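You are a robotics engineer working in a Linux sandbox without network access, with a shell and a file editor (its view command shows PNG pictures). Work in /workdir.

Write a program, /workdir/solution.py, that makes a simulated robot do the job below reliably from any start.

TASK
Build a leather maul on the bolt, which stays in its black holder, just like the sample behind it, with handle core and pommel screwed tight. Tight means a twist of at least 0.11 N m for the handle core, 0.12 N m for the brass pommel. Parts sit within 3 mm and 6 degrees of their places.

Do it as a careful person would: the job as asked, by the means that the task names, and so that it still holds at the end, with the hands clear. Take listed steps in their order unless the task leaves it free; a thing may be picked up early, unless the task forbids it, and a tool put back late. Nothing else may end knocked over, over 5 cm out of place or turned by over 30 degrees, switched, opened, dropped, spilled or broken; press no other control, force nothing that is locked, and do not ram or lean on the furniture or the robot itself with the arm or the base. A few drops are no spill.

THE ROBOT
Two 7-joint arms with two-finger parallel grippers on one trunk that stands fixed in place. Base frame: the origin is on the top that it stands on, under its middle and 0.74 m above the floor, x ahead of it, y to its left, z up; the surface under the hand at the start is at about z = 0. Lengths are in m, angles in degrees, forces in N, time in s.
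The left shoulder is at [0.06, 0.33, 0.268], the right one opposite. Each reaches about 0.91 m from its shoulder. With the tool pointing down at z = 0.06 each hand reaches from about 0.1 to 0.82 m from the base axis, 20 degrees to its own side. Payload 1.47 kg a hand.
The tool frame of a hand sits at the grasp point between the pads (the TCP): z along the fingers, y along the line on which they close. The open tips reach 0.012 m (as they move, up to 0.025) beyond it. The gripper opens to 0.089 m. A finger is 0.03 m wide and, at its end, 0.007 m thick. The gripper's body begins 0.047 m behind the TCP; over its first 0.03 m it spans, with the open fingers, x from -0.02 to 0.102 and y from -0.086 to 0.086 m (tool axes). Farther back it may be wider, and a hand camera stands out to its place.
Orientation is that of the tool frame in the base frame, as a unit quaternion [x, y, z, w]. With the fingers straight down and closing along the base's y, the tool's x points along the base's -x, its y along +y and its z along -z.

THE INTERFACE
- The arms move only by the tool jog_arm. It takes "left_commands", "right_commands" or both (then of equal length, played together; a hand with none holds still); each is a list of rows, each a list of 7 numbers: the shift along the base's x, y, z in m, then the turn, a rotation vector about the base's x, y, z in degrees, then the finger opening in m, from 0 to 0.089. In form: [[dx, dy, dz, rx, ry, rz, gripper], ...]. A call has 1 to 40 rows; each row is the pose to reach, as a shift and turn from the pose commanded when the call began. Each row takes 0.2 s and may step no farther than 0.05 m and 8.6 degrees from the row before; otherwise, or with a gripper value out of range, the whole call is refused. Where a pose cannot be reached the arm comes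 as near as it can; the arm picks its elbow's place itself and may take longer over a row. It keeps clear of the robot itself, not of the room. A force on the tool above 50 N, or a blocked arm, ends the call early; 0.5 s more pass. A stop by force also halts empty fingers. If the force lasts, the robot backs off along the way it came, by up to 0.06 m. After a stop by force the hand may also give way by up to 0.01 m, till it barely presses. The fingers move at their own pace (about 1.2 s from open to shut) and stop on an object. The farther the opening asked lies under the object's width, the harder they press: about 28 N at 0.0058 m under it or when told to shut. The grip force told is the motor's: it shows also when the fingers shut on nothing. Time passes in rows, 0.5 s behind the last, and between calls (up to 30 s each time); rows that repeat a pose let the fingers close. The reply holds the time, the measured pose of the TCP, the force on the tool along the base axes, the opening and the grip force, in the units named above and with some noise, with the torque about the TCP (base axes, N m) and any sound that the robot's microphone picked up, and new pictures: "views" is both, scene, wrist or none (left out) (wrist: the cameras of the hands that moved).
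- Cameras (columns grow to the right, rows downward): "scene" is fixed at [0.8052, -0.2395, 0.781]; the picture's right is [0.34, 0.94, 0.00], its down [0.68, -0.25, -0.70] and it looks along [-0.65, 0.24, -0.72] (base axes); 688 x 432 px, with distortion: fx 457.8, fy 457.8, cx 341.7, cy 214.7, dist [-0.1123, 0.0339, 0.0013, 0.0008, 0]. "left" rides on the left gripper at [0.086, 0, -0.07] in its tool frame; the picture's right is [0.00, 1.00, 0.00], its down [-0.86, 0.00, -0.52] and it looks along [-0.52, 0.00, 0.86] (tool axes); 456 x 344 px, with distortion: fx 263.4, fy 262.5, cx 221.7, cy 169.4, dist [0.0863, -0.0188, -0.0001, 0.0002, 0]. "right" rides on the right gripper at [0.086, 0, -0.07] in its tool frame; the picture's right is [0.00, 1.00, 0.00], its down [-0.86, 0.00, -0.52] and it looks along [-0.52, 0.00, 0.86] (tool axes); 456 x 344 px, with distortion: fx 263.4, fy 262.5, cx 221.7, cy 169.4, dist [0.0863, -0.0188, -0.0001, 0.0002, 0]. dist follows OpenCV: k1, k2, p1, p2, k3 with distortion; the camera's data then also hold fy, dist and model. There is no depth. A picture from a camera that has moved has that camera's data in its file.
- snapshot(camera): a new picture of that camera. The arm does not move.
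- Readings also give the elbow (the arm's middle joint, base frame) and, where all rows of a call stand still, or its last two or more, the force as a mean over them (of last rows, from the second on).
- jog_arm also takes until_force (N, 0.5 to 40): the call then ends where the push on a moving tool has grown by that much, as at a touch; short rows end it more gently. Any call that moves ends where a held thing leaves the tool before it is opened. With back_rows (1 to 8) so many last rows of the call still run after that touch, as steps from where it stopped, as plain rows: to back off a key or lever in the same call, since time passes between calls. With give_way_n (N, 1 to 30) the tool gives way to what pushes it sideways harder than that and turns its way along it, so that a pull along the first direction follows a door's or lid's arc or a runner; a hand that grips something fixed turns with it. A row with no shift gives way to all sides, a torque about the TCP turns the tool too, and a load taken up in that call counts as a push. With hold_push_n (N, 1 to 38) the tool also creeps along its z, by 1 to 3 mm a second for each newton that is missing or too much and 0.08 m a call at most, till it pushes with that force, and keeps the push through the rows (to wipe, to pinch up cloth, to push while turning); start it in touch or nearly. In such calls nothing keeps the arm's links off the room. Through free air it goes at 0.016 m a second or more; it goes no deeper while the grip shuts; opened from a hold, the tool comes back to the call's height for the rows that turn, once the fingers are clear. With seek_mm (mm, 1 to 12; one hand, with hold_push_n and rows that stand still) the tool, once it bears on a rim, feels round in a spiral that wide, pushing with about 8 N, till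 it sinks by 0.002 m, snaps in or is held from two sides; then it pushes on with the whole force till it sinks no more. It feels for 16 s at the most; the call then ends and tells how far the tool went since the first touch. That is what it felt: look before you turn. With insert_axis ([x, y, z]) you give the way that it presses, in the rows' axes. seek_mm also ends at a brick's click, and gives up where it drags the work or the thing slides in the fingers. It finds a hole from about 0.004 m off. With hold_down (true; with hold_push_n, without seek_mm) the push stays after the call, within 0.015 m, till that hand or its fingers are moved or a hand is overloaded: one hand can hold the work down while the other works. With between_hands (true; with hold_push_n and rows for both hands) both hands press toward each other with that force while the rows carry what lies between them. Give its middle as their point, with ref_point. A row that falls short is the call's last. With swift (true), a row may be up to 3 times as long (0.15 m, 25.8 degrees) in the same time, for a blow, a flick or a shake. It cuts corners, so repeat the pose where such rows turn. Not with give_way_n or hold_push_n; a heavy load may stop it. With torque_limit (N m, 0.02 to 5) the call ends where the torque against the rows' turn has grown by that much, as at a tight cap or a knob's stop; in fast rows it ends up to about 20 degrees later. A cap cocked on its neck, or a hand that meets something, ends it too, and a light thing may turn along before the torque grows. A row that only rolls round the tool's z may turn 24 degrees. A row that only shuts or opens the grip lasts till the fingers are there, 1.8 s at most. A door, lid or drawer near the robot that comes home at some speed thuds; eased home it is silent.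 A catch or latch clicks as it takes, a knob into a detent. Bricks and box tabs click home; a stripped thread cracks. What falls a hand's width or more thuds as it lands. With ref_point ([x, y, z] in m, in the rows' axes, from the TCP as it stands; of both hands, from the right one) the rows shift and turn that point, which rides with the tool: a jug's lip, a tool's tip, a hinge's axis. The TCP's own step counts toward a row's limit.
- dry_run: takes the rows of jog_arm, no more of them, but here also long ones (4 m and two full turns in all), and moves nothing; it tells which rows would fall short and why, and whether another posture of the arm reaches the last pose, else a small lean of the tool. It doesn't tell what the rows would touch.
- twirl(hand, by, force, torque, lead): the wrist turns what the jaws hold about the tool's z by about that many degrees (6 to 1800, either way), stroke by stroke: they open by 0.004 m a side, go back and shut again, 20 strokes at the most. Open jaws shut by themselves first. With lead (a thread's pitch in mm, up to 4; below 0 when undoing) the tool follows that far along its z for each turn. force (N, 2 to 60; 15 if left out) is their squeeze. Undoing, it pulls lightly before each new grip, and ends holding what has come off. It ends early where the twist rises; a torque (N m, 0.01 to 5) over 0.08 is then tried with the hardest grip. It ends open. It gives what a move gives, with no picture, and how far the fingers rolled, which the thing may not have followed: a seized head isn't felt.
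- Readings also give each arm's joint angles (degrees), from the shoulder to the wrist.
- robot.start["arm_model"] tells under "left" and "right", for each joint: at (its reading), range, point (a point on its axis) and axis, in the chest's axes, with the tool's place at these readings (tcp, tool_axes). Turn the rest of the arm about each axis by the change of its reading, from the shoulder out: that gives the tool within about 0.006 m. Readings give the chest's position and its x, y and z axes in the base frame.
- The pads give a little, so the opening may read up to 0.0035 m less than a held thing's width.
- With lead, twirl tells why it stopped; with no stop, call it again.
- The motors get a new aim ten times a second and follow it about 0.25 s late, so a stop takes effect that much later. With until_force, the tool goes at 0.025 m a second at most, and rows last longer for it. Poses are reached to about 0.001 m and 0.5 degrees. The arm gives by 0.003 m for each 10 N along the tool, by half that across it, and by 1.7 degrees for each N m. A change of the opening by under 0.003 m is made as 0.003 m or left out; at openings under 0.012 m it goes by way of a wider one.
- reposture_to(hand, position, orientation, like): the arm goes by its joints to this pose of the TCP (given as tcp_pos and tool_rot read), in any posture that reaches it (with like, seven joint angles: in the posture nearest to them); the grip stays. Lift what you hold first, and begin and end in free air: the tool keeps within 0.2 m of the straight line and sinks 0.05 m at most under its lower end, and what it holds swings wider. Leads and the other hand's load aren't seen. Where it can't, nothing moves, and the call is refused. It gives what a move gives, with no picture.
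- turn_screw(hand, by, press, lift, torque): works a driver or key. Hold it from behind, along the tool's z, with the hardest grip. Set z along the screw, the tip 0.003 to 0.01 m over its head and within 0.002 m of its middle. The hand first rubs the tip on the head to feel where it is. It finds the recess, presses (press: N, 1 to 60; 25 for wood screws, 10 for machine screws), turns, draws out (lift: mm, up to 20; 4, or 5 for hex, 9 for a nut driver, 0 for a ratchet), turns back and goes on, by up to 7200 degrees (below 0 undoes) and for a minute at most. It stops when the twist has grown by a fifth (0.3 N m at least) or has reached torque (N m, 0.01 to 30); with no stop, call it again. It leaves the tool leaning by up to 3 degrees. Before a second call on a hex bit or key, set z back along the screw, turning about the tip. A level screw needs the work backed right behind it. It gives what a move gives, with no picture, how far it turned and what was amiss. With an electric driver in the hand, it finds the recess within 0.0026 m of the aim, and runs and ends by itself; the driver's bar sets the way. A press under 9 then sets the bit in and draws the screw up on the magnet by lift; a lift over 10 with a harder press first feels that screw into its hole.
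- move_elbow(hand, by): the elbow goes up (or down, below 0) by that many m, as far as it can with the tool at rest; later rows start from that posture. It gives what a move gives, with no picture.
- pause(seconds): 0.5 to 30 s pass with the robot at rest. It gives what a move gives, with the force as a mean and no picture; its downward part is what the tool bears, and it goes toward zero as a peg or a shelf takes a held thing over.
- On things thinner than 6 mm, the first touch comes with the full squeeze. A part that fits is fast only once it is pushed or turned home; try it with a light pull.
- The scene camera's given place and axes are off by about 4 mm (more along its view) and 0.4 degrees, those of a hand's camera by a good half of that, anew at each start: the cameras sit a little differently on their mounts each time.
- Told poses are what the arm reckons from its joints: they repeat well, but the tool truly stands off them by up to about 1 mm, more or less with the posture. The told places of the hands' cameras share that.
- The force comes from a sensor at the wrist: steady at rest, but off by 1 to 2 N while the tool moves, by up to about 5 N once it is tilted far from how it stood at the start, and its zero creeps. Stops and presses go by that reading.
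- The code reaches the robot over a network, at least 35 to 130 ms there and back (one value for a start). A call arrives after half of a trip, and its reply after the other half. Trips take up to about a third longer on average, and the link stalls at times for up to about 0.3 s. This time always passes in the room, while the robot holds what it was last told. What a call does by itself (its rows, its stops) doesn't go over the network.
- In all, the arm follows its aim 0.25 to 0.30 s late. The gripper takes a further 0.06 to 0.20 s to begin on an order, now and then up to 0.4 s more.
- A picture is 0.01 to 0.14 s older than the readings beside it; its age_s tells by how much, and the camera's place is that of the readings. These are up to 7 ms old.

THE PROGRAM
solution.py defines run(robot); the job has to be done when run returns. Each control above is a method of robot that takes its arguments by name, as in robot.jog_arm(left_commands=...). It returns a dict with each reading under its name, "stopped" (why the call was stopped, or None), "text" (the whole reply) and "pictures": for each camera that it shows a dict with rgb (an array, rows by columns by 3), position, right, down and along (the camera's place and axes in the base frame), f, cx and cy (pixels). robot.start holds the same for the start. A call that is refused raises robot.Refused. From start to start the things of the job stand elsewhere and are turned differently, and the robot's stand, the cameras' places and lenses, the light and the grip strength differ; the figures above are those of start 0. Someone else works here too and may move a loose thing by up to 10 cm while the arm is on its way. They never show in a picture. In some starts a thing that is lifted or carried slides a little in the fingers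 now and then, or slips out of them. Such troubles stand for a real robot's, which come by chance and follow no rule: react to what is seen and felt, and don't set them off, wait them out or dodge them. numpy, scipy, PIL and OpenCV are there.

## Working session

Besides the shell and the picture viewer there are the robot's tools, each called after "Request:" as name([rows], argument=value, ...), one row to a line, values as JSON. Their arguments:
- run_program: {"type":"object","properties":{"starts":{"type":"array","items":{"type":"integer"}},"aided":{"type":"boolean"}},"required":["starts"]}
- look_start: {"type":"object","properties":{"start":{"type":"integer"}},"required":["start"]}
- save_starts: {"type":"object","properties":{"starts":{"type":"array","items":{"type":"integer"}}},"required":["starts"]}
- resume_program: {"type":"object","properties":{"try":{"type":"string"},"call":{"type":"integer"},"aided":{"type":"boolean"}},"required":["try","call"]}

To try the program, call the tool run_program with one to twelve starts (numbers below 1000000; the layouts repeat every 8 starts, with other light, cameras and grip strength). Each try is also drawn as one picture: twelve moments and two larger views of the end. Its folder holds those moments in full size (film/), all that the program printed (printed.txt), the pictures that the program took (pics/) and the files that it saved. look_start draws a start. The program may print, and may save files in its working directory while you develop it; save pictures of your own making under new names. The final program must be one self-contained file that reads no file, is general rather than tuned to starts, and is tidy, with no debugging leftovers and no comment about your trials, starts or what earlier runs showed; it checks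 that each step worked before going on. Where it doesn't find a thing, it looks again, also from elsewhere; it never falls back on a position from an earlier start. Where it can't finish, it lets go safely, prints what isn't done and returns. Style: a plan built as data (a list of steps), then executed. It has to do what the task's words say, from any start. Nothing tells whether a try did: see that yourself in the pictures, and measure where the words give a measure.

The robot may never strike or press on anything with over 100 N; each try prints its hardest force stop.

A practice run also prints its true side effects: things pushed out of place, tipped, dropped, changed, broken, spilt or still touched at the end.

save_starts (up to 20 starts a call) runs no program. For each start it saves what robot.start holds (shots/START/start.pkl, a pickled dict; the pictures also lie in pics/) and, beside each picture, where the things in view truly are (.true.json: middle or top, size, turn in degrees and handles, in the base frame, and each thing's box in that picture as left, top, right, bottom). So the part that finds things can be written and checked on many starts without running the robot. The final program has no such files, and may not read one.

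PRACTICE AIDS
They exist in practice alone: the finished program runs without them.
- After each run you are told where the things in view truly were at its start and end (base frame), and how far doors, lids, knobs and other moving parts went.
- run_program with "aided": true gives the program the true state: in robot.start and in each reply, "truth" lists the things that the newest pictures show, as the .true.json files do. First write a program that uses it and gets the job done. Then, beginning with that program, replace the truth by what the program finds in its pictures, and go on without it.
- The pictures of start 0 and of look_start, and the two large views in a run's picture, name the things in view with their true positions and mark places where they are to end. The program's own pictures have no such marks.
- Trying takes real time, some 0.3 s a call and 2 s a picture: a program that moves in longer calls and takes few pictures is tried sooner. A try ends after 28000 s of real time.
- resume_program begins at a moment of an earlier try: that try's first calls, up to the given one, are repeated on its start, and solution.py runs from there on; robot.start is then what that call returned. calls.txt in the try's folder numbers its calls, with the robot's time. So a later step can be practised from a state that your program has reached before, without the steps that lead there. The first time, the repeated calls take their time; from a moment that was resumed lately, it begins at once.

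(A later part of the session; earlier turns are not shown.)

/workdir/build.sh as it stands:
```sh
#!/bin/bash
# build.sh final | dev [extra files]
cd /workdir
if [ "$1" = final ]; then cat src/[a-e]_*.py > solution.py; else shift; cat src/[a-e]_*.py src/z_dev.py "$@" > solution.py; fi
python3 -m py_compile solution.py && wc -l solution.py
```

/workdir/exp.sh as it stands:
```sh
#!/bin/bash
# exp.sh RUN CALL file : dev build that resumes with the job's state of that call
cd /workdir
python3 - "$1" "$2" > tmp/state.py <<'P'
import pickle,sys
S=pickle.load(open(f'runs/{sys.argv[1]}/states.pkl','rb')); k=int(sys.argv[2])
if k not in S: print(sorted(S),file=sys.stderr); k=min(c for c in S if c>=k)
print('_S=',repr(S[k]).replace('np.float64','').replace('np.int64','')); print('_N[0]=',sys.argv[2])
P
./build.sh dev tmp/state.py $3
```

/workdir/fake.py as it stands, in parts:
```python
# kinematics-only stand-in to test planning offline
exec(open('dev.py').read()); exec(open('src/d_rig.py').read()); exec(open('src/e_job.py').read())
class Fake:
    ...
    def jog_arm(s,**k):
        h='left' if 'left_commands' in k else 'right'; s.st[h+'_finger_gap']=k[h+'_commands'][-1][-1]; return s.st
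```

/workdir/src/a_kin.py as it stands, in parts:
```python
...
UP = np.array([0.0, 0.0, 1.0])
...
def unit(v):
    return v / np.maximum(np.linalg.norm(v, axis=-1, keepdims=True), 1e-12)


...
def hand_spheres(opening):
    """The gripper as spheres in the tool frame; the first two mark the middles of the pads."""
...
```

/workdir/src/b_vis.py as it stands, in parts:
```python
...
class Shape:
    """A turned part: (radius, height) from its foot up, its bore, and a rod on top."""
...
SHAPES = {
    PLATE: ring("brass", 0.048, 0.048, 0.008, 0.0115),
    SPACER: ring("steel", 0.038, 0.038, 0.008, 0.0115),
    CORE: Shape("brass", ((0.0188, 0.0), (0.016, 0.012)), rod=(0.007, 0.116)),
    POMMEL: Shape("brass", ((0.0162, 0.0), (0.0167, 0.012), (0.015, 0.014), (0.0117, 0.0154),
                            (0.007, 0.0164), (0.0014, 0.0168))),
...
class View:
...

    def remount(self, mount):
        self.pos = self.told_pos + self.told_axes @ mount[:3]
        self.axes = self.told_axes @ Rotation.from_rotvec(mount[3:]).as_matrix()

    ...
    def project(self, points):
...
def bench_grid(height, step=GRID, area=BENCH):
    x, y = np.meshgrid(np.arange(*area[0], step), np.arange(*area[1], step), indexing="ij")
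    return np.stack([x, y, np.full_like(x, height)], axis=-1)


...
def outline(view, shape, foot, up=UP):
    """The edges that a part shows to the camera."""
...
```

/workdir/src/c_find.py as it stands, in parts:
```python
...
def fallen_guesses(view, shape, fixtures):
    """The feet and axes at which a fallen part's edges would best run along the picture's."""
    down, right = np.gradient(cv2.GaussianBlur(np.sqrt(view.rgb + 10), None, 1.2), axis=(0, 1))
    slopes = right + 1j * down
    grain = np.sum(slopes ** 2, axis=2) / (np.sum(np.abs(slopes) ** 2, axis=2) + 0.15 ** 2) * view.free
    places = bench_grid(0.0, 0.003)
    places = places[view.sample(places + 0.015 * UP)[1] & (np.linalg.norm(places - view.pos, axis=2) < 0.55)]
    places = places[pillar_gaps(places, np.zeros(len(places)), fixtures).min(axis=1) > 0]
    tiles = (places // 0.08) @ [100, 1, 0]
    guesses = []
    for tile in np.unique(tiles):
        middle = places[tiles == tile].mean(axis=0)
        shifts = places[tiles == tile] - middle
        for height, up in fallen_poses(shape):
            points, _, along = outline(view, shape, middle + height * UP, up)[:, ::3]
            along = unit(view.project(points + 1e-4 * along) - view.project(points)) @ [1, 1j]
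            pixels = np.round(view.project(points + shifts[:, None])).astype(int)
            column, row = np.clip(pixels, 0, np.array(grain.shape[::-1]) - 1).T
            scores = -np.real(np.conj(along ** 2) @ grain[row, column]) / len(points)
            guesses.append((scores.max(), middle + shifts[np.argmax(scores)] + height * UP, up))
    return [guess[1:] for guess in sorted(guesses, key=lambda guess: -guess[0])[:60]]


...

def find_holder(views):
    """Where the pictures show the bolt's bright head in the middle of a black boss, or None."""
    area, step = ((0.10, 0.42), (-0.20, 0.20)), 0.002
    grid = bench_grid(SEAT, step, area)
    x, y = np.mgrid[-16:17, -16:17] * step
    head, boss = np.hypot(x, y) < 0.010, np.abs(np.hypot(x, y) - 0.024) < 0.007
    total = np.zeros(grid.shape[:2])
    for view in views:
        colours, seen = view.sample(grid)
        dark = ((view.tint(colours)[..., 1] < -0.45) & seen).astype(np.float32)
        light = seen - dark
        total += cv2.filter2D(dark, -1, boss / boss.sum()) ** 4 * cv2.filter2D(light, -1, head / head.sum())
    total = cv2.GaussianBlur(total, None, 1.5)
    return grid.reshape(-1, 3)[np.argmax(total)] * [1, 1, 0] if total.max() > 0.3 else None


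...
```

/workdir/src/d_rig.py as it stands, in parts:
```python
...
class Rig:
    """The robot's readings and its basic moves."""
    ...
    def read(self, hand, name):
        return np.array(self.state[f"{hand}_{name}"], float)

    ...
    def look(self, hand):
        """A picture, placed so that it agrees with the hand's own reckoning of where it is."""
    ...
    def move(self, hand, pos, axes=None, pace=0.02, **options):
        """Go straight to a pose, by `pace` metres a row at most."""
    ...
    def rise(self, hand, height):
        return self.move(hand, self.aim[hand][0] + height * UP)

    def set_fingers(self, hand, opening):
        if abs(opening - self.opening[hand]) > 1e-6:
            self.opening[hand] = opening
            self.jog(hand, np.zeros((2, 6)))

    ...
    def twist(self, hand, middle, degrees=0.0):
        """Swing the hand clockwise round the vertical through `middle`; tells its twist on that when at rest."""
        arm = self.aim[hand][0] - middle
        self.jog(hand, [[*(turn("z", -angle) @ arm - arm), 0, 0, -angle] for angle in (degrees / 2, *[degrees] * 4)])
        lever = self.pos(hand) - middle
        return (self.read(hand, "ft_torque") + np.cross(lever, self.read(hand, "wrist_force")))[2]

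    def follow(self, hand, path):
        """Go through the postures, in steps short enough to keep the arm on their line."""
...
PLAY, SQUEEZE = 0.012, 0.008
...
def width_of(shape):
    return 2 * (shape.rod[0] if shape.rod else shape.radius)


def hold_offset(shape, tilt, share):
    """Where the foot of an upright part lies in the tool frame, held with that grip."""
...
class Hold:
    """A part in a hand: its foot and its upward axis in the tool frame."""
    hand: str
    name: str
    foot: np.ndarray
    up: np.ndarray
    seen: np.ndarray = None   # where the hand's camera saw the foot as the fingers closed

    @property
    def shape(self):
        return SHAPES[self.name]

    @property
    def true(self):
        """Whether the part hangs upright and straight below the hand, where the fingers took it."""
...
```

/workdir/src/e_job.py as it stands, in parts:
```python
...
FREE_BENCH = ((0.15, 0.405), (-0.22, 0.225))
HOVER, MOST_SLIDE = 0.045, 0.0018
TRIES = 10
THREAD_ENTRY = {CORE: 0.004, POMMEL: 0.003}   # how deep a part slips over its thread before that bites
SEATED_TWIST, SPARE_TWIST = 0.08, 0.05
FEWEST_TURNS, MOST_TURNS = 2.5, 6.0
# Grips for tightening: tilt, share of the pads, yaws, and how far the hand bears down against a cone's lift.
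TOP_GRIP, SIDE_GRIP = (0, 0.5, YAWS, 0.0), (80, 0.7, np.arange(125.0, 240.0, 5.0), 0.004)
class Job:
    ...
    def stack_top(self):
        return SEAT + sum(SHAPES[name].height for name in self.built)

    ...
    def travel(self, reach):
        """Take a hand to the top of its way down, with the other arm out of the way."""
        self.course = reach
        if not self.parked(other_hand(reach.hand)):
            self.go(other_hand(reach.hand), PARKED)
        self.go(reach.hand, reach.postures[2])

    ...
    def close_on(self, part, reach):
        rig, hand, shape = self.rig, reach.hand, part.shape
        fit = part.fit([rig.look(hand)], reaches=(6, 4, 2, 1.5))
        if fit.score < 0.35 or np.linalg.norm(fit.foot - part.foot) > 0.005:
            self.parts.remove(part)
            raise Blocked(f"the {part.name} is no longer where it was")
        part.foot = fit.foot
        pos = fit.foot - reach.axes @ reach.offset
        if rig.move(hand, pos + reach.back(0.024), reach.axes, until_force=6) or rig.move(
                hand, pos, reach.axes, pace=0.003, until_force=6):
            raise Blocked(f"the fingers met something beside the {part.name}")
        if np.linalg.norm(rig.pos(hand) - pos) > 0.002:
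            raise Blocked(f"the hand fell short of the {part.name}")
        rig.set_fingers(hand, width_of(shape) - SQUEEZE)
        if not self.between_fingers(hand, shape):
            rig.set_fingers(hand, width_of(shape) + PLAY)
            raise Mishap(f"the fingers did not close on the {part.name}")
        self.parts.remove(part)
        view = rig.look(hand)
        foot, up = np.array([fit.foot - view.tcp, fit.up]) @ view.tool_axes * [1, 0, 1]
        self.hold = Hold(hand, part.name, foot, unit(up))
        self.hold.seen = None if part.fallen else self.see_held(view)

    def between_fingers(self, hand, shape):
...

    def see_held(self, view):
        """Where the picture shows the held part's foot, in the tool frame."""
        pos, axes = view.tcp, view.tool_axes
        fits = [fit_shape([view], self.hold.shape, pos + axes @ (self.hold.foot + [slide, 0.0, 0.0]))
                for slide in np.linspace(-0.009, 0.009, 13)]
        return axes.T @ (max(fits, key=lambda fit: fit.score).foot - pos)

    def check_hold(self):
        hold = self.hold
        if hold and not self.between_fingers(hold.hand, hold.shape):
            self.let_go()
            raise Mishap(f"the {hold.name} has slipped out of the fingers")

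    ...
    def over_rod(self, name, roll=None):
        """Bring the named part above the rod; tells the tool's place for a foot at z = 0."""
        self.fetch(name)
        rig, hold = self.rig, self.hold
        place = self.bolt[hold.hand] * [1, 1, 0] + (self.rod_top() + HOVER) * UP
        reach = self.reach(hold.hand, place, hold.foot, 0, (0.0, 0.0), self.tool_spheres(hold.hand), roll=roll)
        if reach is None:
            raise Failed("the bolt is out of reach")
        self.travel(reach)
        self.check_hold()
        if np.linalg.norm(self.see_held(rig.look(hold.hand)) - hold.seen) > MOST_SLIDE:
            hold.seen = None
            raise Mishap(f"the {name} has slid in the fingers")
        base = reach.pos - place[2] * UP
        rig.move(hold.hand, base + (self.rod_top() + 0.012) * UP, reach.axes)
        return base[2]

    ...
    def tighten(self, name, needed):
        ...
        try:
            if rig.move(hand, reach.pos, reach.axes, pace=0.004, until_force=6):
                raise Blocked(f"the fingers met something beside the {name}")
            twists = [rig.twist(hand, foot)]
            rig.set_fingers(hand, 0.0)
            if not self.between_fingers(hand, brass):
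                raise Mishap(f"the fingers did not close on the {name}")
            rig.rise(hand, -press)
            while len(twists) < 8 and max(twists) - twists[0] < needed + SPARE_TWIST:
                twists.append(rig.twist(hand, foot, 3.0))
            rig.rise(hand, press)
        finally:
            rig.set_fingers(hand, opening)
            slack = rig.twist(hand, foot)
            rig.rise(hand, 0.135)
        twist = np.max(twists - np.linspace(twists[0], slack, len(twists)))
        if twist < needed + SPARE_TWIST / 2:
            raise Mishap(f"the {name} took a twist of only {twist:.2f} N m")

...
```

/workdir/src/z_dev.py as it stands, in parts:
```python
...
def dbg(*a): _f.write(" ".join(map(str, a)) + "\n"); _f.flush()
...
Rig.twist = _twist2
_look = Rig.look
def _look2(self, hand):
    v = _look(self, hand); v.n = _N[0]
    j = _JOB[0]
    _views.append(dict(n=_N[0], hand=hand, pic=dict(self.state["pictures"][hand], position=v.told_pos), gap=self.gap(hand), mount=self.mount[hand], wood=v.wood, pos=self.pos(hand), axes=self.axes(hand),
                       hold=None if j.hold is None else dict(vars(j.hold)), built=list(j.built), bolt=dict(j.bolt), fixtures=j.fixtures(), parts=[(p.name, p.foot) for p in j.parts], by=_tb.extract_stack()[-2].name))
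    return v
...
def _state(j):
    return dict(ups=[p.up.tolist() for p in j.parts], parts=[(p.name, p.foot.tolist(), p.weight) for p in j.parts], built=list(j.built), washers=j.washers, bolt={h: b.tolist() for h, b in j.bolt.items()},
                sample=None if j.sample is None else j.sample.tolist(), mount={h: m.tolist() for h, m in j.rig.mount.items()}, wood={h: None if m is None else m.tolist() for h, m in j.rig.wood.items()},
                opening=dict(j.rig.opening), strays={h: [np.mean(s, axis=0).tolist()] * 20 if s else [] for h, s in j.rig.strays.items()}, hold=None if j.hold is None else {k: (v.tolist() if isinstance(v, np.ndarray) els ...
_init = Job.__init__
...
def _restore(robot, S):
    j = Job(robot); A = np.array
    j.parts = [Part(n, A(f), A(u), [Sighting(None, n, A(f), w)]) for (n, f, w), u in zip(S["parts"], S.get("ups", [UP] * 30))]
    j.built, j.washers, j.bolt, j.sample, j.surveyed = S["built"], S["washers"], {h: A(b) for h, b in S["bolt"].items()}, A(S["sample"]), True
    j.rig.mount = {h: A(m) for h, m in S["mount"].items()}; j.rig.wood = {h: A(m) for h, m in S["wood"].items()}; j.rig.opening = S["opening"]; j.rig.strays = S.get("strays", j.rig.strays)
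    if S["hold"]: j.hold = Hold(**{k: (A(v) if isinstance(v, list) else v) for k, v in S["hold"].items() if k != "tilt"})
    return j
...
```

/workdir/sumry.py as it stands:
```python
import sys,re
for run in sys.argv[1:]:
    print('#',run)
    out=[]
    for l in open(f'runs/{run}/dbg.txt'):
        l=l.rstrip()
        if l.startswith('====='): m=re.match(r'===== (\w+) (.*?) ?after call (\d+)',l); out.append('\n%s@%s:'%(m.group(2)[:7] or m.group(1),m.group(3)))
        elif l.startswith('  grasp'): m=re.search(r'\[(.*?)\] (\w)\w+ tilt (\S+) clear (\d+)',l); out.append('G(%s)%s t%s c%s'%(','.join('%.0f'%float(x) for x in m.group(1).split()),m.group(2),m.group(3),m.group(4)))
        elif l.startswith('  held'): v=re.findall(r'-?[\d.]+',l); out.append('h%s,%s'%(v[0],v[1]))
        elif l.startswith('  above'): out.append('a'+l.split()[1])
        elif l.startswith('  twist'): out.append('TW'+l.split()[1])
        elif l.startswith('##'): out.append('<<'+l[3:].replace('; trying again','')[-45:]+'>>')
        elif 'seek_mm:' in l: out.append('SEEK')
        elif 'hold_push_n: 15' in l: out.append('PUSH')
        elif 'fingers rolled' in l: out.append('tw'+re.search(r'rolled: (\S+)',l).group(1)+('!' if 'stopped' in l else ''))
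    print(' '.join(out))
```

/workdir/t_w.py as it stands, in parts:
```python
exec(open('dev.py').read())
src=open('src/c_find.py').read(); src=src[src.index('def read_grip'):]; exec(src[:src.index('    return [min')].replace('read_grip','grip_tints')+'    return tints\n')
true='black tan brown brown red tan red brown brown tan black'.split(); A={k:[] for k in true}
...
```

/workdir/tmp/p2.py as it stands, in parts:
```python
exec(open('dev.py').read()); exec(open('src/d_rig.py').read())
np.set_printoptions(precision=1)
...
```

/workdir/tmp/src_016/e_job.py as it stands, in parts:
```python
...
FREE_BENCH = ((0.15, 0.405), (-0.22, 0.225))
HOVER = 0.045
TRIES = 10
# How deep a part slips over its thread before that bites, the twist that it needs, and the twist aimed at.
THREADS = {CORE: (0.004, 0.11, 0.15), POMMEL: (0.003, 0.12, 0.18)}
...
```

```bash
cd /workdir && python3 - <<'P'
p='src/e_job.py'; s=open(p).read()
old=s[s.index("    def see_held"):s.index("    def check_hold")]
s=s.replace(old,"")
s=s.replace('''        self.hold = Hold(hand, part.name, foot, unit(up))
        self.hold.seen = None if part.fallen else self.see_held(view)
''','''        self.hold = Hold(hand, part.name, foot, unit(up), None if part.fallen else view)
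''')
s=s.replace('''        if np.linalg.norm(self.see_held(rig.look(hold.hand)) - hold.seen) > MOST_SLIDE:''','''        if slide_between(hold.seen, rig.look(hold.hand), hold.shape, hold.foot) > MOST_SLIDE:''')
s=s.replace("HOVER, MOST_SLIDE = 0.045, 0.0018\n","HOVER = 0.045\nMOST_SLIDE = 2   # pixels\n")
open(p,'w').write(s)
p='src/d_rig.py'; s=open(p).read()
s=s.replace("    seen: np.ndarray = None   # where the hand's camera saw the foot as the fingers closed","    seen: View = None   # the hand's picture of it as the fingers closed, as long as it sits like that")
open(p,'w').write(s)
p='src/b_vis.py'; s=open(p).read()
s=s.replace('''    def remount(self, mount):''','''    def grain(self):
        """How clear the edge at each pixel is, and twice its angle, as a complex number."""
        down, right = np.gradient(cv2.GaussianBlur(np.sqrt(self.rgb + 10), None, 1.2), axis=(0, 1))
        slopes = right + 1j * down
        return np.sum(slopes ** 2, axis=2) / (np.sum(np.abs(slopes) ** 2, axis=2) + 0.15 ** 2) * self.free

    def remount(self, mount):''')
open(p,'w').write(s)
p='src/c_find.py'; s=open(p).read()
s=s.replace('''    down, right = np.gradient(cv2.GaussianBlur(np.sqrt(view.rgb + 10), None, 1.2), axis=(0, 1))
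    slopes = right + 1j * down
    grain = np.sum(slopes ** 2, axis=2) / (np.sum(np.abs(slopes) ** 2, axis=2) + 0.15 ** 2) * view.free
    places = bench_grid(0.0, 0.003)
''','''    grain, places = view.grain(), bench_grid(0.0, 0.003)
''')
s=s.replace('''def find_holder(views):''','''def slide_between(before, after, shape, foot):
    """By how many pixels a held part, its foot given in the tool frame, has slid between two pictures."""
    pixels = before.project(outline(before, shape, before.tcp + before.tool_axes @ foot)[0])
    mask = cv2.fillConvexPoly(np.zeros_like(before.free), cv2.convexHull(np.round(pixels).astype(np.int32)), 1)
    mask = cv2.dilate(mask, np.ones((7, 7))) > 0
    first, second = before.grain()[mask], after.grain()
    return abs(max(range(-25, 26), key=lambda rows: np.vdot(first, np.roll(second, rows, axis=0)[mask]).real))


def find_holder(views):''')
open(p,'w').write(s)
p='src/z_dev.py'; s=open(p).read()
s=s.replace("hold=None if j.hold is None else dict(vars(j.hold))","hold=None if j.hold is None else dict(vars(j.hold), seen=None)")
s=s.replace("for k, v in vars(j.hold).items()})","for k, v in vars(j.hold).items() if k != 'seen'})")
s=s.replace('if k != "tilt"})','if k not in ("tilt", "seen")})')
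s=s.replace("_look = Rig.look\n","""_slide = slide_between
def slide_between(*a):
    r = _slide(*a); dbg("  slide", r); return r
_look = Rig.look
""")
open(p,'w').write(s)
s=open('sumry.py').read()
s=s.replace("        elif l.startswith('  above')","        elif l.startswith('  slide'): out.append('s'+l.split()[1])\n        elif l.startswith('  above')")
open('sumry.py','w').write(s)
P
./build.sh dev; grep -n -A32 "===== tighten brass" runs/024_start26/dbg.txt | cut -c1-210
```

```text
1763 solution.py
796:===== tighten brass pommel 0.12 after call 623 real 2326
797-624 1206.1 jog_a r [225.2   1.  302.5] [ 36 -23  22 125   9  77   0] F [-0.5  0.3 -0.4] T [-40 -80 -10] g 63.3/0 {n: 2, d: [0.0, 0.0, 0.0, 0.0, 0.0, 0.0, 63.4]} 
798-625 1207.4 repos r [224.3   0.  386.3] [ 61 -20   2 111   1  89  -2] F [-0.5  0.1 -0.1] T [-10 -70 -20] g 63.3/0 {dq: 2} 
799-626 1208.5 repos r [224.   -0.7 297.3] [ 60 -21   3 127   1  75  -2] F [-0.5  0.2 -0.3] T [-30 -80 -10] g 63.7/0 {dq: 3} 
800-627 1211.5 jog_a r [224.    0.1 251.9] [ 60 -20   3 133   1  67  -2] F [-0.8  0.2 -0.1] T [ -30 -120    0] g 63.3/0 {until_force: 6, n: 12, d: [-0.0, -0.0, -45.0, 0.0, -0.0, -0.0, 63.4]} 
801-628 1213.0 jog_a r [224.   0. 252.] [ 60 -20   3 133   1  67  -2] F [-0.8  0.2  0. ] T [ -20 -120    0] g 63.3/0 {n: 5, d: [0.0, 0.0, 0.0, 0.0, 0.0, -0.0, 63.4]} 
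802-  twist 0
803-629 1214.6 jog_a r [224.1   0.  252.1] [ 60 -20   3 133   1  67  -2] F [-0.6 -0.1  0.2] T [ -20 -130    0] g 33.6/28 {n: 2, d: [0.0, 0.0, 0.0, 0.0, 0.0, 0.0, 0.0]} 
804-630 1215.4 jog_a r [224.1   0.  252.1] [ 60 -20   3 133   1  67  -2] F [-0.5  0.1  0.3] T [ -40 -140    0] g 33.6/28 {n: 1, d: [0.0, 0.0, 0.0, 0.0, 0.0, 0.0, 0.0]} 
805-631 1217.0 jog_a r [224.1  -0.1 252.1] [ 60 -20   4 133   2  67   0] F [-0.2  0.   0.3] T [ -50 -110   10] g 33.6/28 {n: 5, d: [0.0, -0.0, 0.0, 0.0, 0.0, -3.0, 0.0]} 
806-  twist 10
807-632 1218.6 jog_a r [224.3  -0.1 252. ] [ 59 -20   4 133   2  67   3] F [ 0.2 -0.2 -0.1] T [-20 -90 130] g 33.6/28 {n: 5, d: [0.0, -0.0, 0.0, 0.0, 0.0, -3.0, 0.0]} 
808-  twist 130
809-633 1220.2 jog_a r [224.5  -0.2 252. ] [ 58 -20   4 133   2  67   6] F [-0.2 -0.2 -0.1] T [  10 -130   60] g 33.1/28 {n: 5, d: [0.0, -0.0, 0.0, 0.0, 0.0, -3.0, 0.0]} 
810-  twist 60
811-634 1221.8 jog_a r [224.7  -0.3 252. ] [ 58 -20   5 133   2  67   9] F [ 0.   0.2 -0.1] T [-60 -70  50] g 32.9/28 {n: 5, d: [0.0, -0.0, 0.0, 0.0, 0.0, -3.0, 0.0]} 
812-  twist 50
813-635 1223.3 jog_a r [224.7  -0.2 252. ] [ 57 -20   5 133   2  67  11] F [ 0.   0.1 -0.5] T [-30 -70 270] g 32.9/28 {n: 5, d: [0.0, -0.0, 0.0, 0.0, 0.0, -3.0, 0.0]} 
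814-  twist 270
815-636 1224.1 jog_a r [224.7  -0.2 252. ] [ 57 -20   5 133   2  67  11] F [ 0.   0.1 -0.5] T [-30 -70 240] g 32.9/28 {n: 1, d: [0.0, 0.0, 0.0, 0.0, 0.0, 0.0, 0.0]} 
816-637 1225.7 jog_a r [224.7  -0.2 252. ] [ 57 -20   5 133   2  67  12] F [-0.5  0.2 -0.6] T [-20 -90 -10] g 63.3/0 {n: 2, d: [0.0, 0.0, 0.0, 0.0, 0.0, 0.0, 63.4]} 
817-638 1227.3 jog_a r [224.7  -0.2 252. ] [ 57 -20   5 133   2  67  12] F [-0.4  0.2 -0.5] T [-30 -60   0] g 63.3/0 {n: 5, d: [0.0, 0.0, 0.0, 0.0, 0.0, -0.0, 63.4]} 
818-  twist 0
819-639 1229.3 jog_a r [223.4  -0.6 386.9] [ 58 -20   4 111   1  89  12] F [-0.9  0.1 -0.3] T [ -10 -140  -20] g 63.3/0 {n: 7, d: [0.0, 0.0, 135.0, 0.0, 0.0, 0.0, 63.4]} 
820-===== inspect after call 639 real 2396
821-640 1230.7 repos r [317.   24.3 318.7] [36  2 17 98  1 92 28] F [-0.6  0.3 -0.8] T [ -70 -100   10] g 63.3/0 {dq: 6} 
822-641 1232.2 repos r [424.7  -0.9 269.5] [ 3 25 42 84  1 95 44] F [-0.7  0.3 -0.7] T [ -40 -100   20] g 63.3/0 {dq: 2} 
823-642 snap right
824-## The maul is built.
825-end real 2400
```

```bash
cd /workdir && cat > tmp/e2.py <<'P'
def _experiment(robot):
    j = _restore(robot, _S); rig = j.rig
    name = j.built[-1]
    brass = Shape("brass", SHAPES[name].profile)
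    opening = width_of(brass) + 2.5 * PLAY
    tilt, share, yaws, press = SIDE_GRIP if SHAPES[name].rod else TOP_GRIP
    feet = {hand: top * [1, 1, 0] + (j.stack_top() - brass.height + 0.001) * UP for hand, top in j.bolt.items()}
    reaches = [j.reach(hand, foot, hold_offset(brass, tilt, share), tilt, (0.045 * np.cos(np.radians(tilt)), 0.135), hand_spheres(opening), yaws=yaws) for hand, foot in feet.items()]
    reach = min(filter(None, reaches), key=lambda reach: reach.cost, default=None)
    hand, foot = reach.hand, feet[reach.hand]
    rig.set_fingers(hand, opening); j.travel(reach); rig.follow(hand, reach.postures[1:2])
    rig.move(hand, reach.pos, reach.axes, pace=0.004, until_force=6)
    rig.twist(hand, foot)
    rig.set_fingers(hand, 0.0)
    rig.rise(hand, -press)
    for k in range(16): rig.twist(hand, foot, -1.0)
    for k in range(4): rig.twist(hand, foot, -3.0)
    rig.rise(hand, press)
    rig.set_fingers(hand, opening)
    rig.twist(hand, foot)
    rig.rise(hand, 0.135)
P
./exp.sh 024_start27 279 tmp/e2.py
```

```text
1786 solution.py
```

Request:
resume_program(try="024_start27", call=279)

```text
start 27: the program ran to its end; ended at 622 s after 30 calls; force stops 0; side effects: none; picture: runs/025_start27/film.png
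truly, at the start (base frame, m): wide brass plate middle [0.215, -0.314, 0.004], turned 96.0 degrees; largest rawhide disc middle [0.32, -0.258, 0.007], turned 117.0 degrees; large rawhide disc middle [0.097, -0.007, 0.007], turned 90.0 degrees; middling rawhide disc middle [0.125, -0.232, 0.007], turned 115.0 degrees; small rawhide disc middle [0.353, -0.141, 0.007], turned 96.0 degrees; smallest rawhide disc middle [0.216, -0.13, 0.007], turned 116.0 degrees; steel spacer middle [0.417, -0.187, 0.004], turned 92.0 degrees; leather washer middle [0.37, 0.166, 0.005], turned 51.0 degrees; leather washer middle [0.372, 0.016, 0.005], turned 105.0 degrees; leather washer middle [0.162, 0.202, 0.005], turned 102.0 degrees; leather washer middle [0.179, 0.307, 0.005], turned 61.0 degrees; leather washer middle [0.221, 0.094, 0.005], turned 127.0 degrees; leather washer middle [0.077, 0.192, 0.005], turned 106.0 degrees; leather washer middle [0.294, 0.285, 0.005], turned 126.0 degrees; leather washer middle [0.362, 0.299, 0.005], turned 125.0 degrees; leather washer middle [0.417, 0.075, 0.005], turned 59.0 degrees
truly, at the end (base frame, m): largest rawhide disc middle [0.225, 0.0, 0.037], turned 126.0 degrees; large rawhide disc middle [0.225, 0.0, 0.051], turned -92.0 degrees; middling rawhide disc middle [0.225, 0.0, 0.065], turned 137.0 degrees; small rawhide disc middle [0.225, -0.001, 0.079], turned 94.0 degrees; smallest rawhide disc middle [0.225, 0.0, 0.093], turned 129.0 degrees; steel spacer middle [0.225, 0.0, 0.104], turned 84.0 degrees; leather washer middle [0.37, 0.166, 0.005], turned 51.0 degrees; leather washer middle [0.372, 0.016, 0.005], turned 105.0 degrees; leather washer middle [0.162, 0.202, 0.005], turned 102.0 degrees; leather washer middle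 [0.179, 0.307, 0.005], turned 61.0 degrees; leather washer middle [0.077, 0.192, 0.005], turned 106.0 degrees; leather washer middle [0.294, 0.285, 0.005], turned 126.0 degrees; leather washer middle [0.362, 0.299, 0.005], turned 125.0 degrees; leather washer middle [0.417, 0.075, 0.005], turned 59.0 degrees; leather washer middle [0.338, 0.104, 0.005], turned 70.0 degrees; handle core middle [0.225, 0.0, 0.171], turned 89.0 degrees
```

```bash
cd /workdir; python3 sumry.py 025_start27; sed -n 8,30p runs/025_start27/dbg.txt | cut -c1-190; grep -A40 "===== tighten handle" runs/024_start27/dbg.txt | cut -c1-170 | tail -28
```

```text
# 025_start27
TW-283 TW-293 TW-299 TW-249 TW-311 TW-283 TW-271 TW-269 TW-234 TW-245 TW-356 TW-346 TW-343 TW-357 TW-352 TW-346 TW-328 TW-296 TW-280 TW-225 TW-168 TW-98
286 584.0 jog_a r [236.5  -3.9 130.5] [ 148  -77 -108  117   -3   80 -110] F [-0.8 -1.8 10.8] T [-140  110 -270] g 34.8/21 {n: 5, d: [0.1, 0.2, 0.0, 0.0, 0.0, 1.0, 0.0]} 
  twist -293
287 585.6 jog_a r [236.3  -3.5 130.5] [ 149  -77 -108  116   -3   81 -110] F [-0.7 -1.6 10.7] T [-160   80 -280] g 34.8/21 {n: 5, d: [0.0, 0.2, 0.0, 0.0, 0.0, 1.0, 0.0]} 
  twist -299
288 587.3 jog_a r [236.4  -3.1 130.3] [ 150  -78 -108  115   -3   82 -110] F [-1.1 -1.5 10.9] T [-170  110 -230] g 34.8/21 {n: 5, d: [0.0, 0.2, 0.0, 0.0, 0.0, 1.0, 0.0]} 
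  twist -249
289 588.9 jog_a r [236.4  -2.7 130.3] [ 151  -78 -108  114   -3   84 -110] F [-1.1 -1.7 10.8] T [-120   70 -290] g 34.3/21 {n: 5, d: [0.0, 0.2, 0.0, 0.0, 0.0, 1.0, 0.0]} 
  twist -311
290 590.5 jog_a r [236.2  -2.9 130.4] [ 152  -78 -108  114   -4   84 -111] F [-0.9 -1.  10.8] T [-100   70 -270] g 34.3/21 {n: 5, d: [0.0, 0.2, 0.0, 0.0, 0.0, 1.0, 0.0]} 
  twist -283
291 592.2 jog_a r [236.2  -2.9 130.4] [ 152  -78 -108  113   -4   85 -111] F [-1.1  0.1 10.5] T [ -80   70 -270] g 34.3/21 {n: 5, d: [0.0, 0.2, 0.0, 0.0, 0.0, 1.0, 0.0]} 
  twist -271
292 593.8 jog_a r [236.2  -2.5 130.6] [ 153  -78 -108  112   -4   86 -111] F [-1.1 -0.7 10.3] T [ -30   50 -260] g 34.3/21 {n: 5, d: [0.0, 0.2, 0.0, 0.0, 0.0, 1.0, 0.0]} 
  twist -269
293 595.5 jog_a r [236.1  -2.2 130.6] [ 154  -78 -108  111   -4   87 -111] F [-1.2 -1.2 10.5] T [-130   70 -220] g 34.3/21 {n: 5, d: [0.0, 0.2, 0.0, 0.0, 0.0, 1.0, 0.0]} 
  twist -234
294 597.1 jog_a r [236.1  -2.3 130.7] [ 155  -78 -108  110   -4   88 -111] F [-1.4 -0.3 10.5] T [-100   70 -240] g 34.0/21 {n: 5, d: [0.0, 0.2, 0.0, 0.0, 0.0, 1.0, 0.0]} 
  twist -245
295 598.7 jog_a r [236.4  -2.  130.6] [ 156  -78 -108  109   -4   90 -111] F [-2.7 -0.4  9.8] T [ -50  120 -350] g 34.0/22 {n: 5, d: [0.0, 0.2, 0.0, 0.0, 0.0, 1.0, 0.0]} 
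  twist -356
296 600.4 jog_a r [236.2  -1.5 130.7] [ 157  -78 -108  108   -4   91 -111] F [-2.4 -1.4 10.1] T [-120   80 -330] g 34.0/21 {n: 5, d: [0.0, 0.2, 0.0, 0.0, 0.0, 1.0, 0.0]} 
  twist -346
297 602.0 jog_a r [236.3  -1.2 130.6] [ 158  -78 -108  107   -4   91 -111] F [-2.7 -1.2 10. ] T [ -20   30 -330] g 34.0/21 {n: 5, d: [0.0, 0.2, 0.0, 0.0, 0.0, 1.0, 0.0]} 
  twist -281
267 553.8 jog_a r [237.2  -4.5 130.5] [ 148  -77 -108  118   -3   80 -110] F [-1.  -0.3  0.6] T [ -80  -80 -290] g 34.3/20 {n: 2, d: [0.0, 0.0, 0.0, 0.0, 0.0, 0.0, 0.0]} 
268 554.7 jog_a r [237.3  -4.2 130.4] [ 148  -77 -108  117   -3   80 -110] F [-0.8 -1.5 10. ] T [-190   60 -290] g 34.3/20 {n: 1, d: [0.0, 0.0, -4.0, 0.0, 0.0, 0.0, 0.0]}
269 556.3 jog_a r [236.7  -4.5 130.2] [ 145  -77 -108  120   -2   77 -110] F [-0.7 -1.6 10.7] T [ -60   60 -270] g 34.3/21 {n: 5, d: [-0.2, -0.6, 0.0, 0.0, 0.0, -3.0, 0.0
  twist -291
270 558.0 jog_a r [236.4  -4.9 130.1] [ 142  -77 -107  123   -2   73 -110] F [-0.8 -1.1 10.5] T [  30  100 -250] g 34.3/21 {n: 5, d: [-0.2, -0.6, 0.0, 0.0, 0.0, -3.0, 0.0
  twist -265
271 559.6 jog_a r [236.   -5.3 130.2] [ 140  -76 -107  126   -1   70 -110] F [-0.6 -1.7 10.8] T [  30   90 -190] g 34.3/20 {n: 5, d: [-0.2, -0.6, 0.0, 0.0, 0.0, -3.0, 0.0
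  twist -211
272 561.2 jog_a r [235.7  -6.2 130.2] [ 138  -76 -107  128    0   67 -111] F [-1.3  1.2 10.2] T [ 140   80 -210] g 34.3/21 {n: 5, d: [-0.3, -0.6, 0.0, 0.0, 0.0, -3.0, 0.0
  twist -204
273 562.9 jog_a r [235.1  -6.5 130.4] [ 136  -75 -107  131    0   64 -110] F [-0.3  0.2 10.3] T [ 120  100 -200] g 34.3/21 {n: 5, d: [-0.3, -0.6, 0.0, 0.0, 0.0, -3.0, 0.0
  twist -200
274 564.5 jog_a r [234.9  -7.4 130.1] [ 133  -75 -107  134    0   61 -111] F [-1.   0.8 10.2] T [ 110   80 -170] g 34.3/22 {n: 5, d: [-0.3, -0.6, 0.0, 0.0, 0.0, -3.0, 0.0
  twist -168
275 566.2 jog_a r [234.2  -7.9 130.2] [ 131  -75 -107  137    1   58 -111] F [-1.3  0.7 10.2] T [  70  160 -160] g 34.3/20 {n: 5, d: [-0.4, -0.6, 0.0, 0.0, 0.0, -3.0, 0.0
  twist -162
276 567.0 jog_a r [234.3  -8.2 130.4] [ 130  -75 -106  137    1   57 -110] F [-1.7  2.  -0.2] T [  30    0 -190] g 34.0/21 {n: 1, d: [0.0, 0.0, 4.0, 0.0, 0.0, 0.0, 0.0]} 
277 568.7 jog_a r [234.3  -8.2 130.4] [ 130  -75 -106  137    1   57 -110] F [-1.1 -1.1 -0.5] T [ -20   30 -340] g 67.7/0 {n: 2, d: [0.0, 0.0, 0.0, 0.0, 0.0, 0.0, 67.6]} 
278 570.3 jog_a r [234.3  -8.2 130.4] [ 130  -75 -106  137    1   57 -110] F [-0.9 -0.9 -0.2] T [ -50   10 -300] g 67.7/0 {n: 5, d: [0.0, 0.0, 0.0, 0.0, 0.0, -0.0, 67.6]}
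  twist -314
279 572.4 jog_a r [234.7  -8.3 264.7] [123 -71 -86 138  10  63 -98] F [-1.1 -1.1 -0.3] T [ -40   10 -340] g 67.7/0 {n: 7, d: [0.0, 0.0, 135.0, 0.0, 0.0, 0.0, 67.6]} 
===== thread black washer after call 279 real 1202
  grasp black washer [337.8 102.2] right tilt 0 clear 20 [ 57  26   0 118   0  35 -98]
280 575.0 jog_a r [234.7  -8.2 264.5] [123 -71 -86 138  10  63 -98] F [-1.  -1.1 -0.3] T [ -40   20 -340] g 43.5/0 {n: 2, d: [0.0, 0.0, 0.0, 0.0, 0.0, 0.0, 44.0]} 
281 576.5 repos r [278.  -45.1 295.9] [114 -54 -64 130  -7  74 -96] F [-0.7 -0.5  0.4] T [   0 -120 -140] g 43.5/0 {dq: 1} 
282 577.9 repos r [304.2 -60.8 333.1] [100 -31 -40 121 -19  85 -99] F [-0.5  0.1  0.1] T [ 10 -60  10] g 43.5/0 {dq: 3} 
283 579.3 repos r [315.7  32.6 295.4] [ 78 -10 -18 117 -10  70 -98] F [-0.4 -0.3  0.2] T [ 50 -50  30] g 43.5/0 {dq: 2} 
```

```bash
cd /workdir && cat > tmp/e3.py <<'P'
def _experiment(robot):
    j = _restore(robot, _S); rig = j.rig
    h = "right"
    for sec in (0.5, 2.0, 6.0):
        T = []
        for k in range(12):
            r = robot.pause(seconds=sec); T.append(list(r[h + "_ft_torque"]) + list(r[h + "_wrist_force"]))
        dbg(sec, "std", (np.std(T, axis=0) * 1000).round(), "mean", (np.mean(T, axis=0) * 1000).round())
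    dbg(r["text"])
    for n in (3, 10):
        T = []
        for k in range(12):
            r = robot.jog_arm(right_commands=[[0, 0, 0, 0, 0, 0, rig.opening[h]]] * n); T.append(list(r[h + "_ft_torque"]) + list(r[h + "_wrist_force"]))
        dbg("rows", n, "std", (np.std(T, axis=0) * 1000).round(), "mean", (np.mean(T, axis=0) * 1000).round())
    dbg(r["text"])
P
./exp.sh 024_start27 279 tmp/e3.py
```

```text
1780 solution.py
```

Request:
resume_program(try="024_start27", call=279)

```text
start 27: the program ran to its end; ended at 743 s after 60 calls; force stops 0; side effects: none; picture: runs/026_start27/film.png
truly, at the start (base frame, m): wide brass plate middle [0.215, -0.314, 0.004], turned 96.0 degrees; largest rawhide disc middle [0.32, -0.258, 0.007], turned 117.0 degrees; large rawhide disc middle [0.097, -0.007, 0.007], turned 90.0 degrees; middling rawhide disc middle [0.125, -0.232, 0.007], turned 115.0 degrees; small rawhide disc middle [0.353, -0.141, 0.007], turned 96.0 degrees; smallest rawhide disc middle [0.216, -0.13, 0.007], turned 116.0 degrees; steel spacer middle [0.417, -0.187, 0.004], turned 92.0 degrees; leather washer middle [0.37, 0.166, 0.005], turned 51.0 degrees; leather washer middle [0.372, 0.016, 0.005], turned 105.0 degrees; leather washer middle [0.162, 0.202, 0.005], turned 102.0 degrees; leather washer middle [0.179, 0.307, 0.005], turned 61.0 degrees; leather washer middle [0.221, 0.094, 0.005], turned 127.0 degrees; leather washer middle [0.077, 0.192, 0.005], turned 106.0 degrees; leather washer middle [0.294, 0.285, 0.005], turned 126.0 degrees; leather washer middle [0.362, 0.299, 0.005], turned 125.0 degrees; leather washer middle [0.417, 0.075, 0.005], turned 59.0 degrees
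truly, at the end (base frame, m): wide brass plate middle [0.225, 0.0, 0.026], turned 106.0 degrees; largest rawhide disc middle [0.225, 0.0, 0.037], turned 120.0 degrees; large rawhide disc middle [0.225, 0.0, 0.051], turned -97.0 degrees; middling rawhide disc middle [0.225, 0.0, 0.065], turned 132.0 degrees; small rawhide disc middle [0.225, -0.001, 0.079], turned 89.0 degrees; smallest rawhide disc middle [0.225, 0.0, 0.093], turned 123.0 degrees; steel spacer middle [0.225, 0.0, 0.104], turned 79.0 degrees; leather washer middle [0.37, 0.166, 0.005], turned 51.0 degrees; leather washer middle [0.372, 0.016, 0.005], turned 105.0 degrees; leather washer middle [0.162, 0.202, 0.005], turned 102.0 degrees; leather washer middle [0.179, 0.307, 0.005], turned 61.0 degrees; leather washer middle [0.221, 0.094, 0.005], turned 127.0 degrees; leather washer middle [0.077, 0.192, 0.005], turned 106.0 degrees; leather washer middle [0.294, 0.285, 0.005], turned 126.0 degrees; leather washer middle [0.362, 0.299, 0.005], turned 125.0 degrees; leather washer middle [0.417, 0.075, 0.005], turned 59.0 degrees
```

```bash
cd /workdir; cat runs/026_start27/dbg.txt | cut -c1-200
```

```text
0.5 std [10. 10.  6. 76. 62. 83.] mean [  -41.    16.  -344. -1092. -1133.  -375.]
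2.0 std [ 6. 10. 10. 99. 86. 71.] mean [  -33.    24.  -329. -1017. -1058.  -400.]
6.0 std [ 11.  10.  10. 107.  72.  87.] mean [  -28.    39.  -329.  -983. -1075.  -450.]
time_s: 695.9
left_tcp_pos: [0.4678, 0.565, 0.3912]
left_tool_rot: [0.965, 0.26, -0.001, 0.0]
left_wrist_force: [-0.9, -0.4, -0.1]
left_mean force: [-0.72, -0.31, -0.07]
left_ft_torque: [0.06, -0.14, 0.0]
left_finger_gap: 0.0264
left_gripper_force: 0.1
left_joint angles: [88.4, -0.1, -118.3, 90.0, 0.0, 90.0, 0.3]
left_elbow: [0.1049, 0.3568, 0.5609]
right_tcp_pos: [0.2349, -0.0084, 0.2648]
right_tool_rot: [0.235, 0.729, 0.199, -0.611]
right_wrist_force: [-0.9, -1.1, -0.4]
right_mean force: [-0.96, -1.03, -0.45]
right_ft_torque: [-0.03, 0.04, -0.33]
right_finger_gap: 0.0677
right_gripper_force: 0.1
right_joint angles: [123.0, -70.7, -86.3, 138.1, 10.5, 62.7, -98.5]
right_elbow: [0.254, -0.532, 0.3679]
chest position: [0.0001, -0.0001, 0.2679]
chest axes: [[1.0, 0.0, 0.0], [0.0, 1.0, 0.0], [0.0, 0.0, 1.0]]
rows 3 std [  9.  14.  10. 103.  65. 111.] mean [  -38.    31.  -331.  -967. -1050.  -367.]
rows 10 std [ 6. 13. 10. 72. 86. 76.] mean [  -45.    19.  -333.  -975. -1092.  -308.]
time_s: 742.6
left_tcp_pos: [0.4678, 0.565, 0.3912]
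left_tool_rot: [0.965, 0.26, -0.001, 0.0]
left_wrist_force: [-0.7, -0.2, -0.4]
left_mean force: [-0.63, -0.21, -0.2]
left_ft_torque: [0.03, -0.12, 0.0]
left_finger_gap: 0.0264
left_gripper_force: 0.2
left_joint angles: [88.4, -0.1, -118.3, 90.0, 0.0, 90.0, 0.3]
left_elbow: [0.1049, 0.3568, 0.5609]
right_tcp_pos: [0.2349, -0.0084, 0.2648]
right_tool_rot: [0.235, 0.729, 0.199, -0.611]
right_wrist_force: [-0.9, -1.0, -0.3]
right_mean force: [-1.01, -1.1, -0.3]
right_ft_torque: [-0.05, 0.01, -0.31]
right_finger_gap: 0.0677
right_gripper_force: 0.1
right_joint angles: [123.0, -70.7, -86.3, 138.1, 10.5, 62.7, -98.5]
right_elbow: [0.254, -0.532, 0.3679]
right joints allow a turn about the tool's z of: [310.0, -110.0]
chest position: [0.0001, -0.0001, 0.2679]
chest axes: [[1.0, 0.0, 0.0], [0.0, 1.0, 0.0], [0.0, 0.0, 1.0]]
end real 120
```

```bash
cd /workdir && python3 - <<'P'
p='src/e_job.py'; s=open(p).read()
s=s.replace("SEATED_TWIST, SPARE_TWIST = 0.08, 0.05\n","SEATED_TWIST = 0.08\nAIMED_SPARE, LEAST_SPARE = 0.07, 0.03   # twist beyond what is needed\n")
s=s.replace('''            while len(twists) < 8 and max(twists) - twists[0] < needed + SPARE_TWIST:
                twists.append(rig.twist(hand, foot, 3.0))''','''            while len(twists) < 13 and twists[-1] - twists[0] < needed + AIMED_SPARE:
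                twists.append(rig.twist(hand, foot, 2.0))''')
s=s.replace("needed + SPARE_TWIST / 2","needed + LEAST_SPARE")
open(p,'w').write(s)
P
echo "AIMED_SPARE = 1.0" > tmp/max.py; ./build.sh dev tmp/max.py; for s in 24 25 26 27 28 29 30 31; do grep -o "[lr] \[.* g 3[0-9.]*/[0-9]*" runs/024_start$s/dbg.txt | awk '{print $1, $NF}' | sed 's/ .*\// /' | sort -k1,1 -k2,2n | awk '{m[$1]=$2} END{printf "l%s r%s  ", m["l"], m["r"]}'; done
```

```text
1765 solution.py
l28 r28  l24 r24  l28 r28  l21 r22  l20 r26  l28 r28  l28 r28  l28 r28  
```

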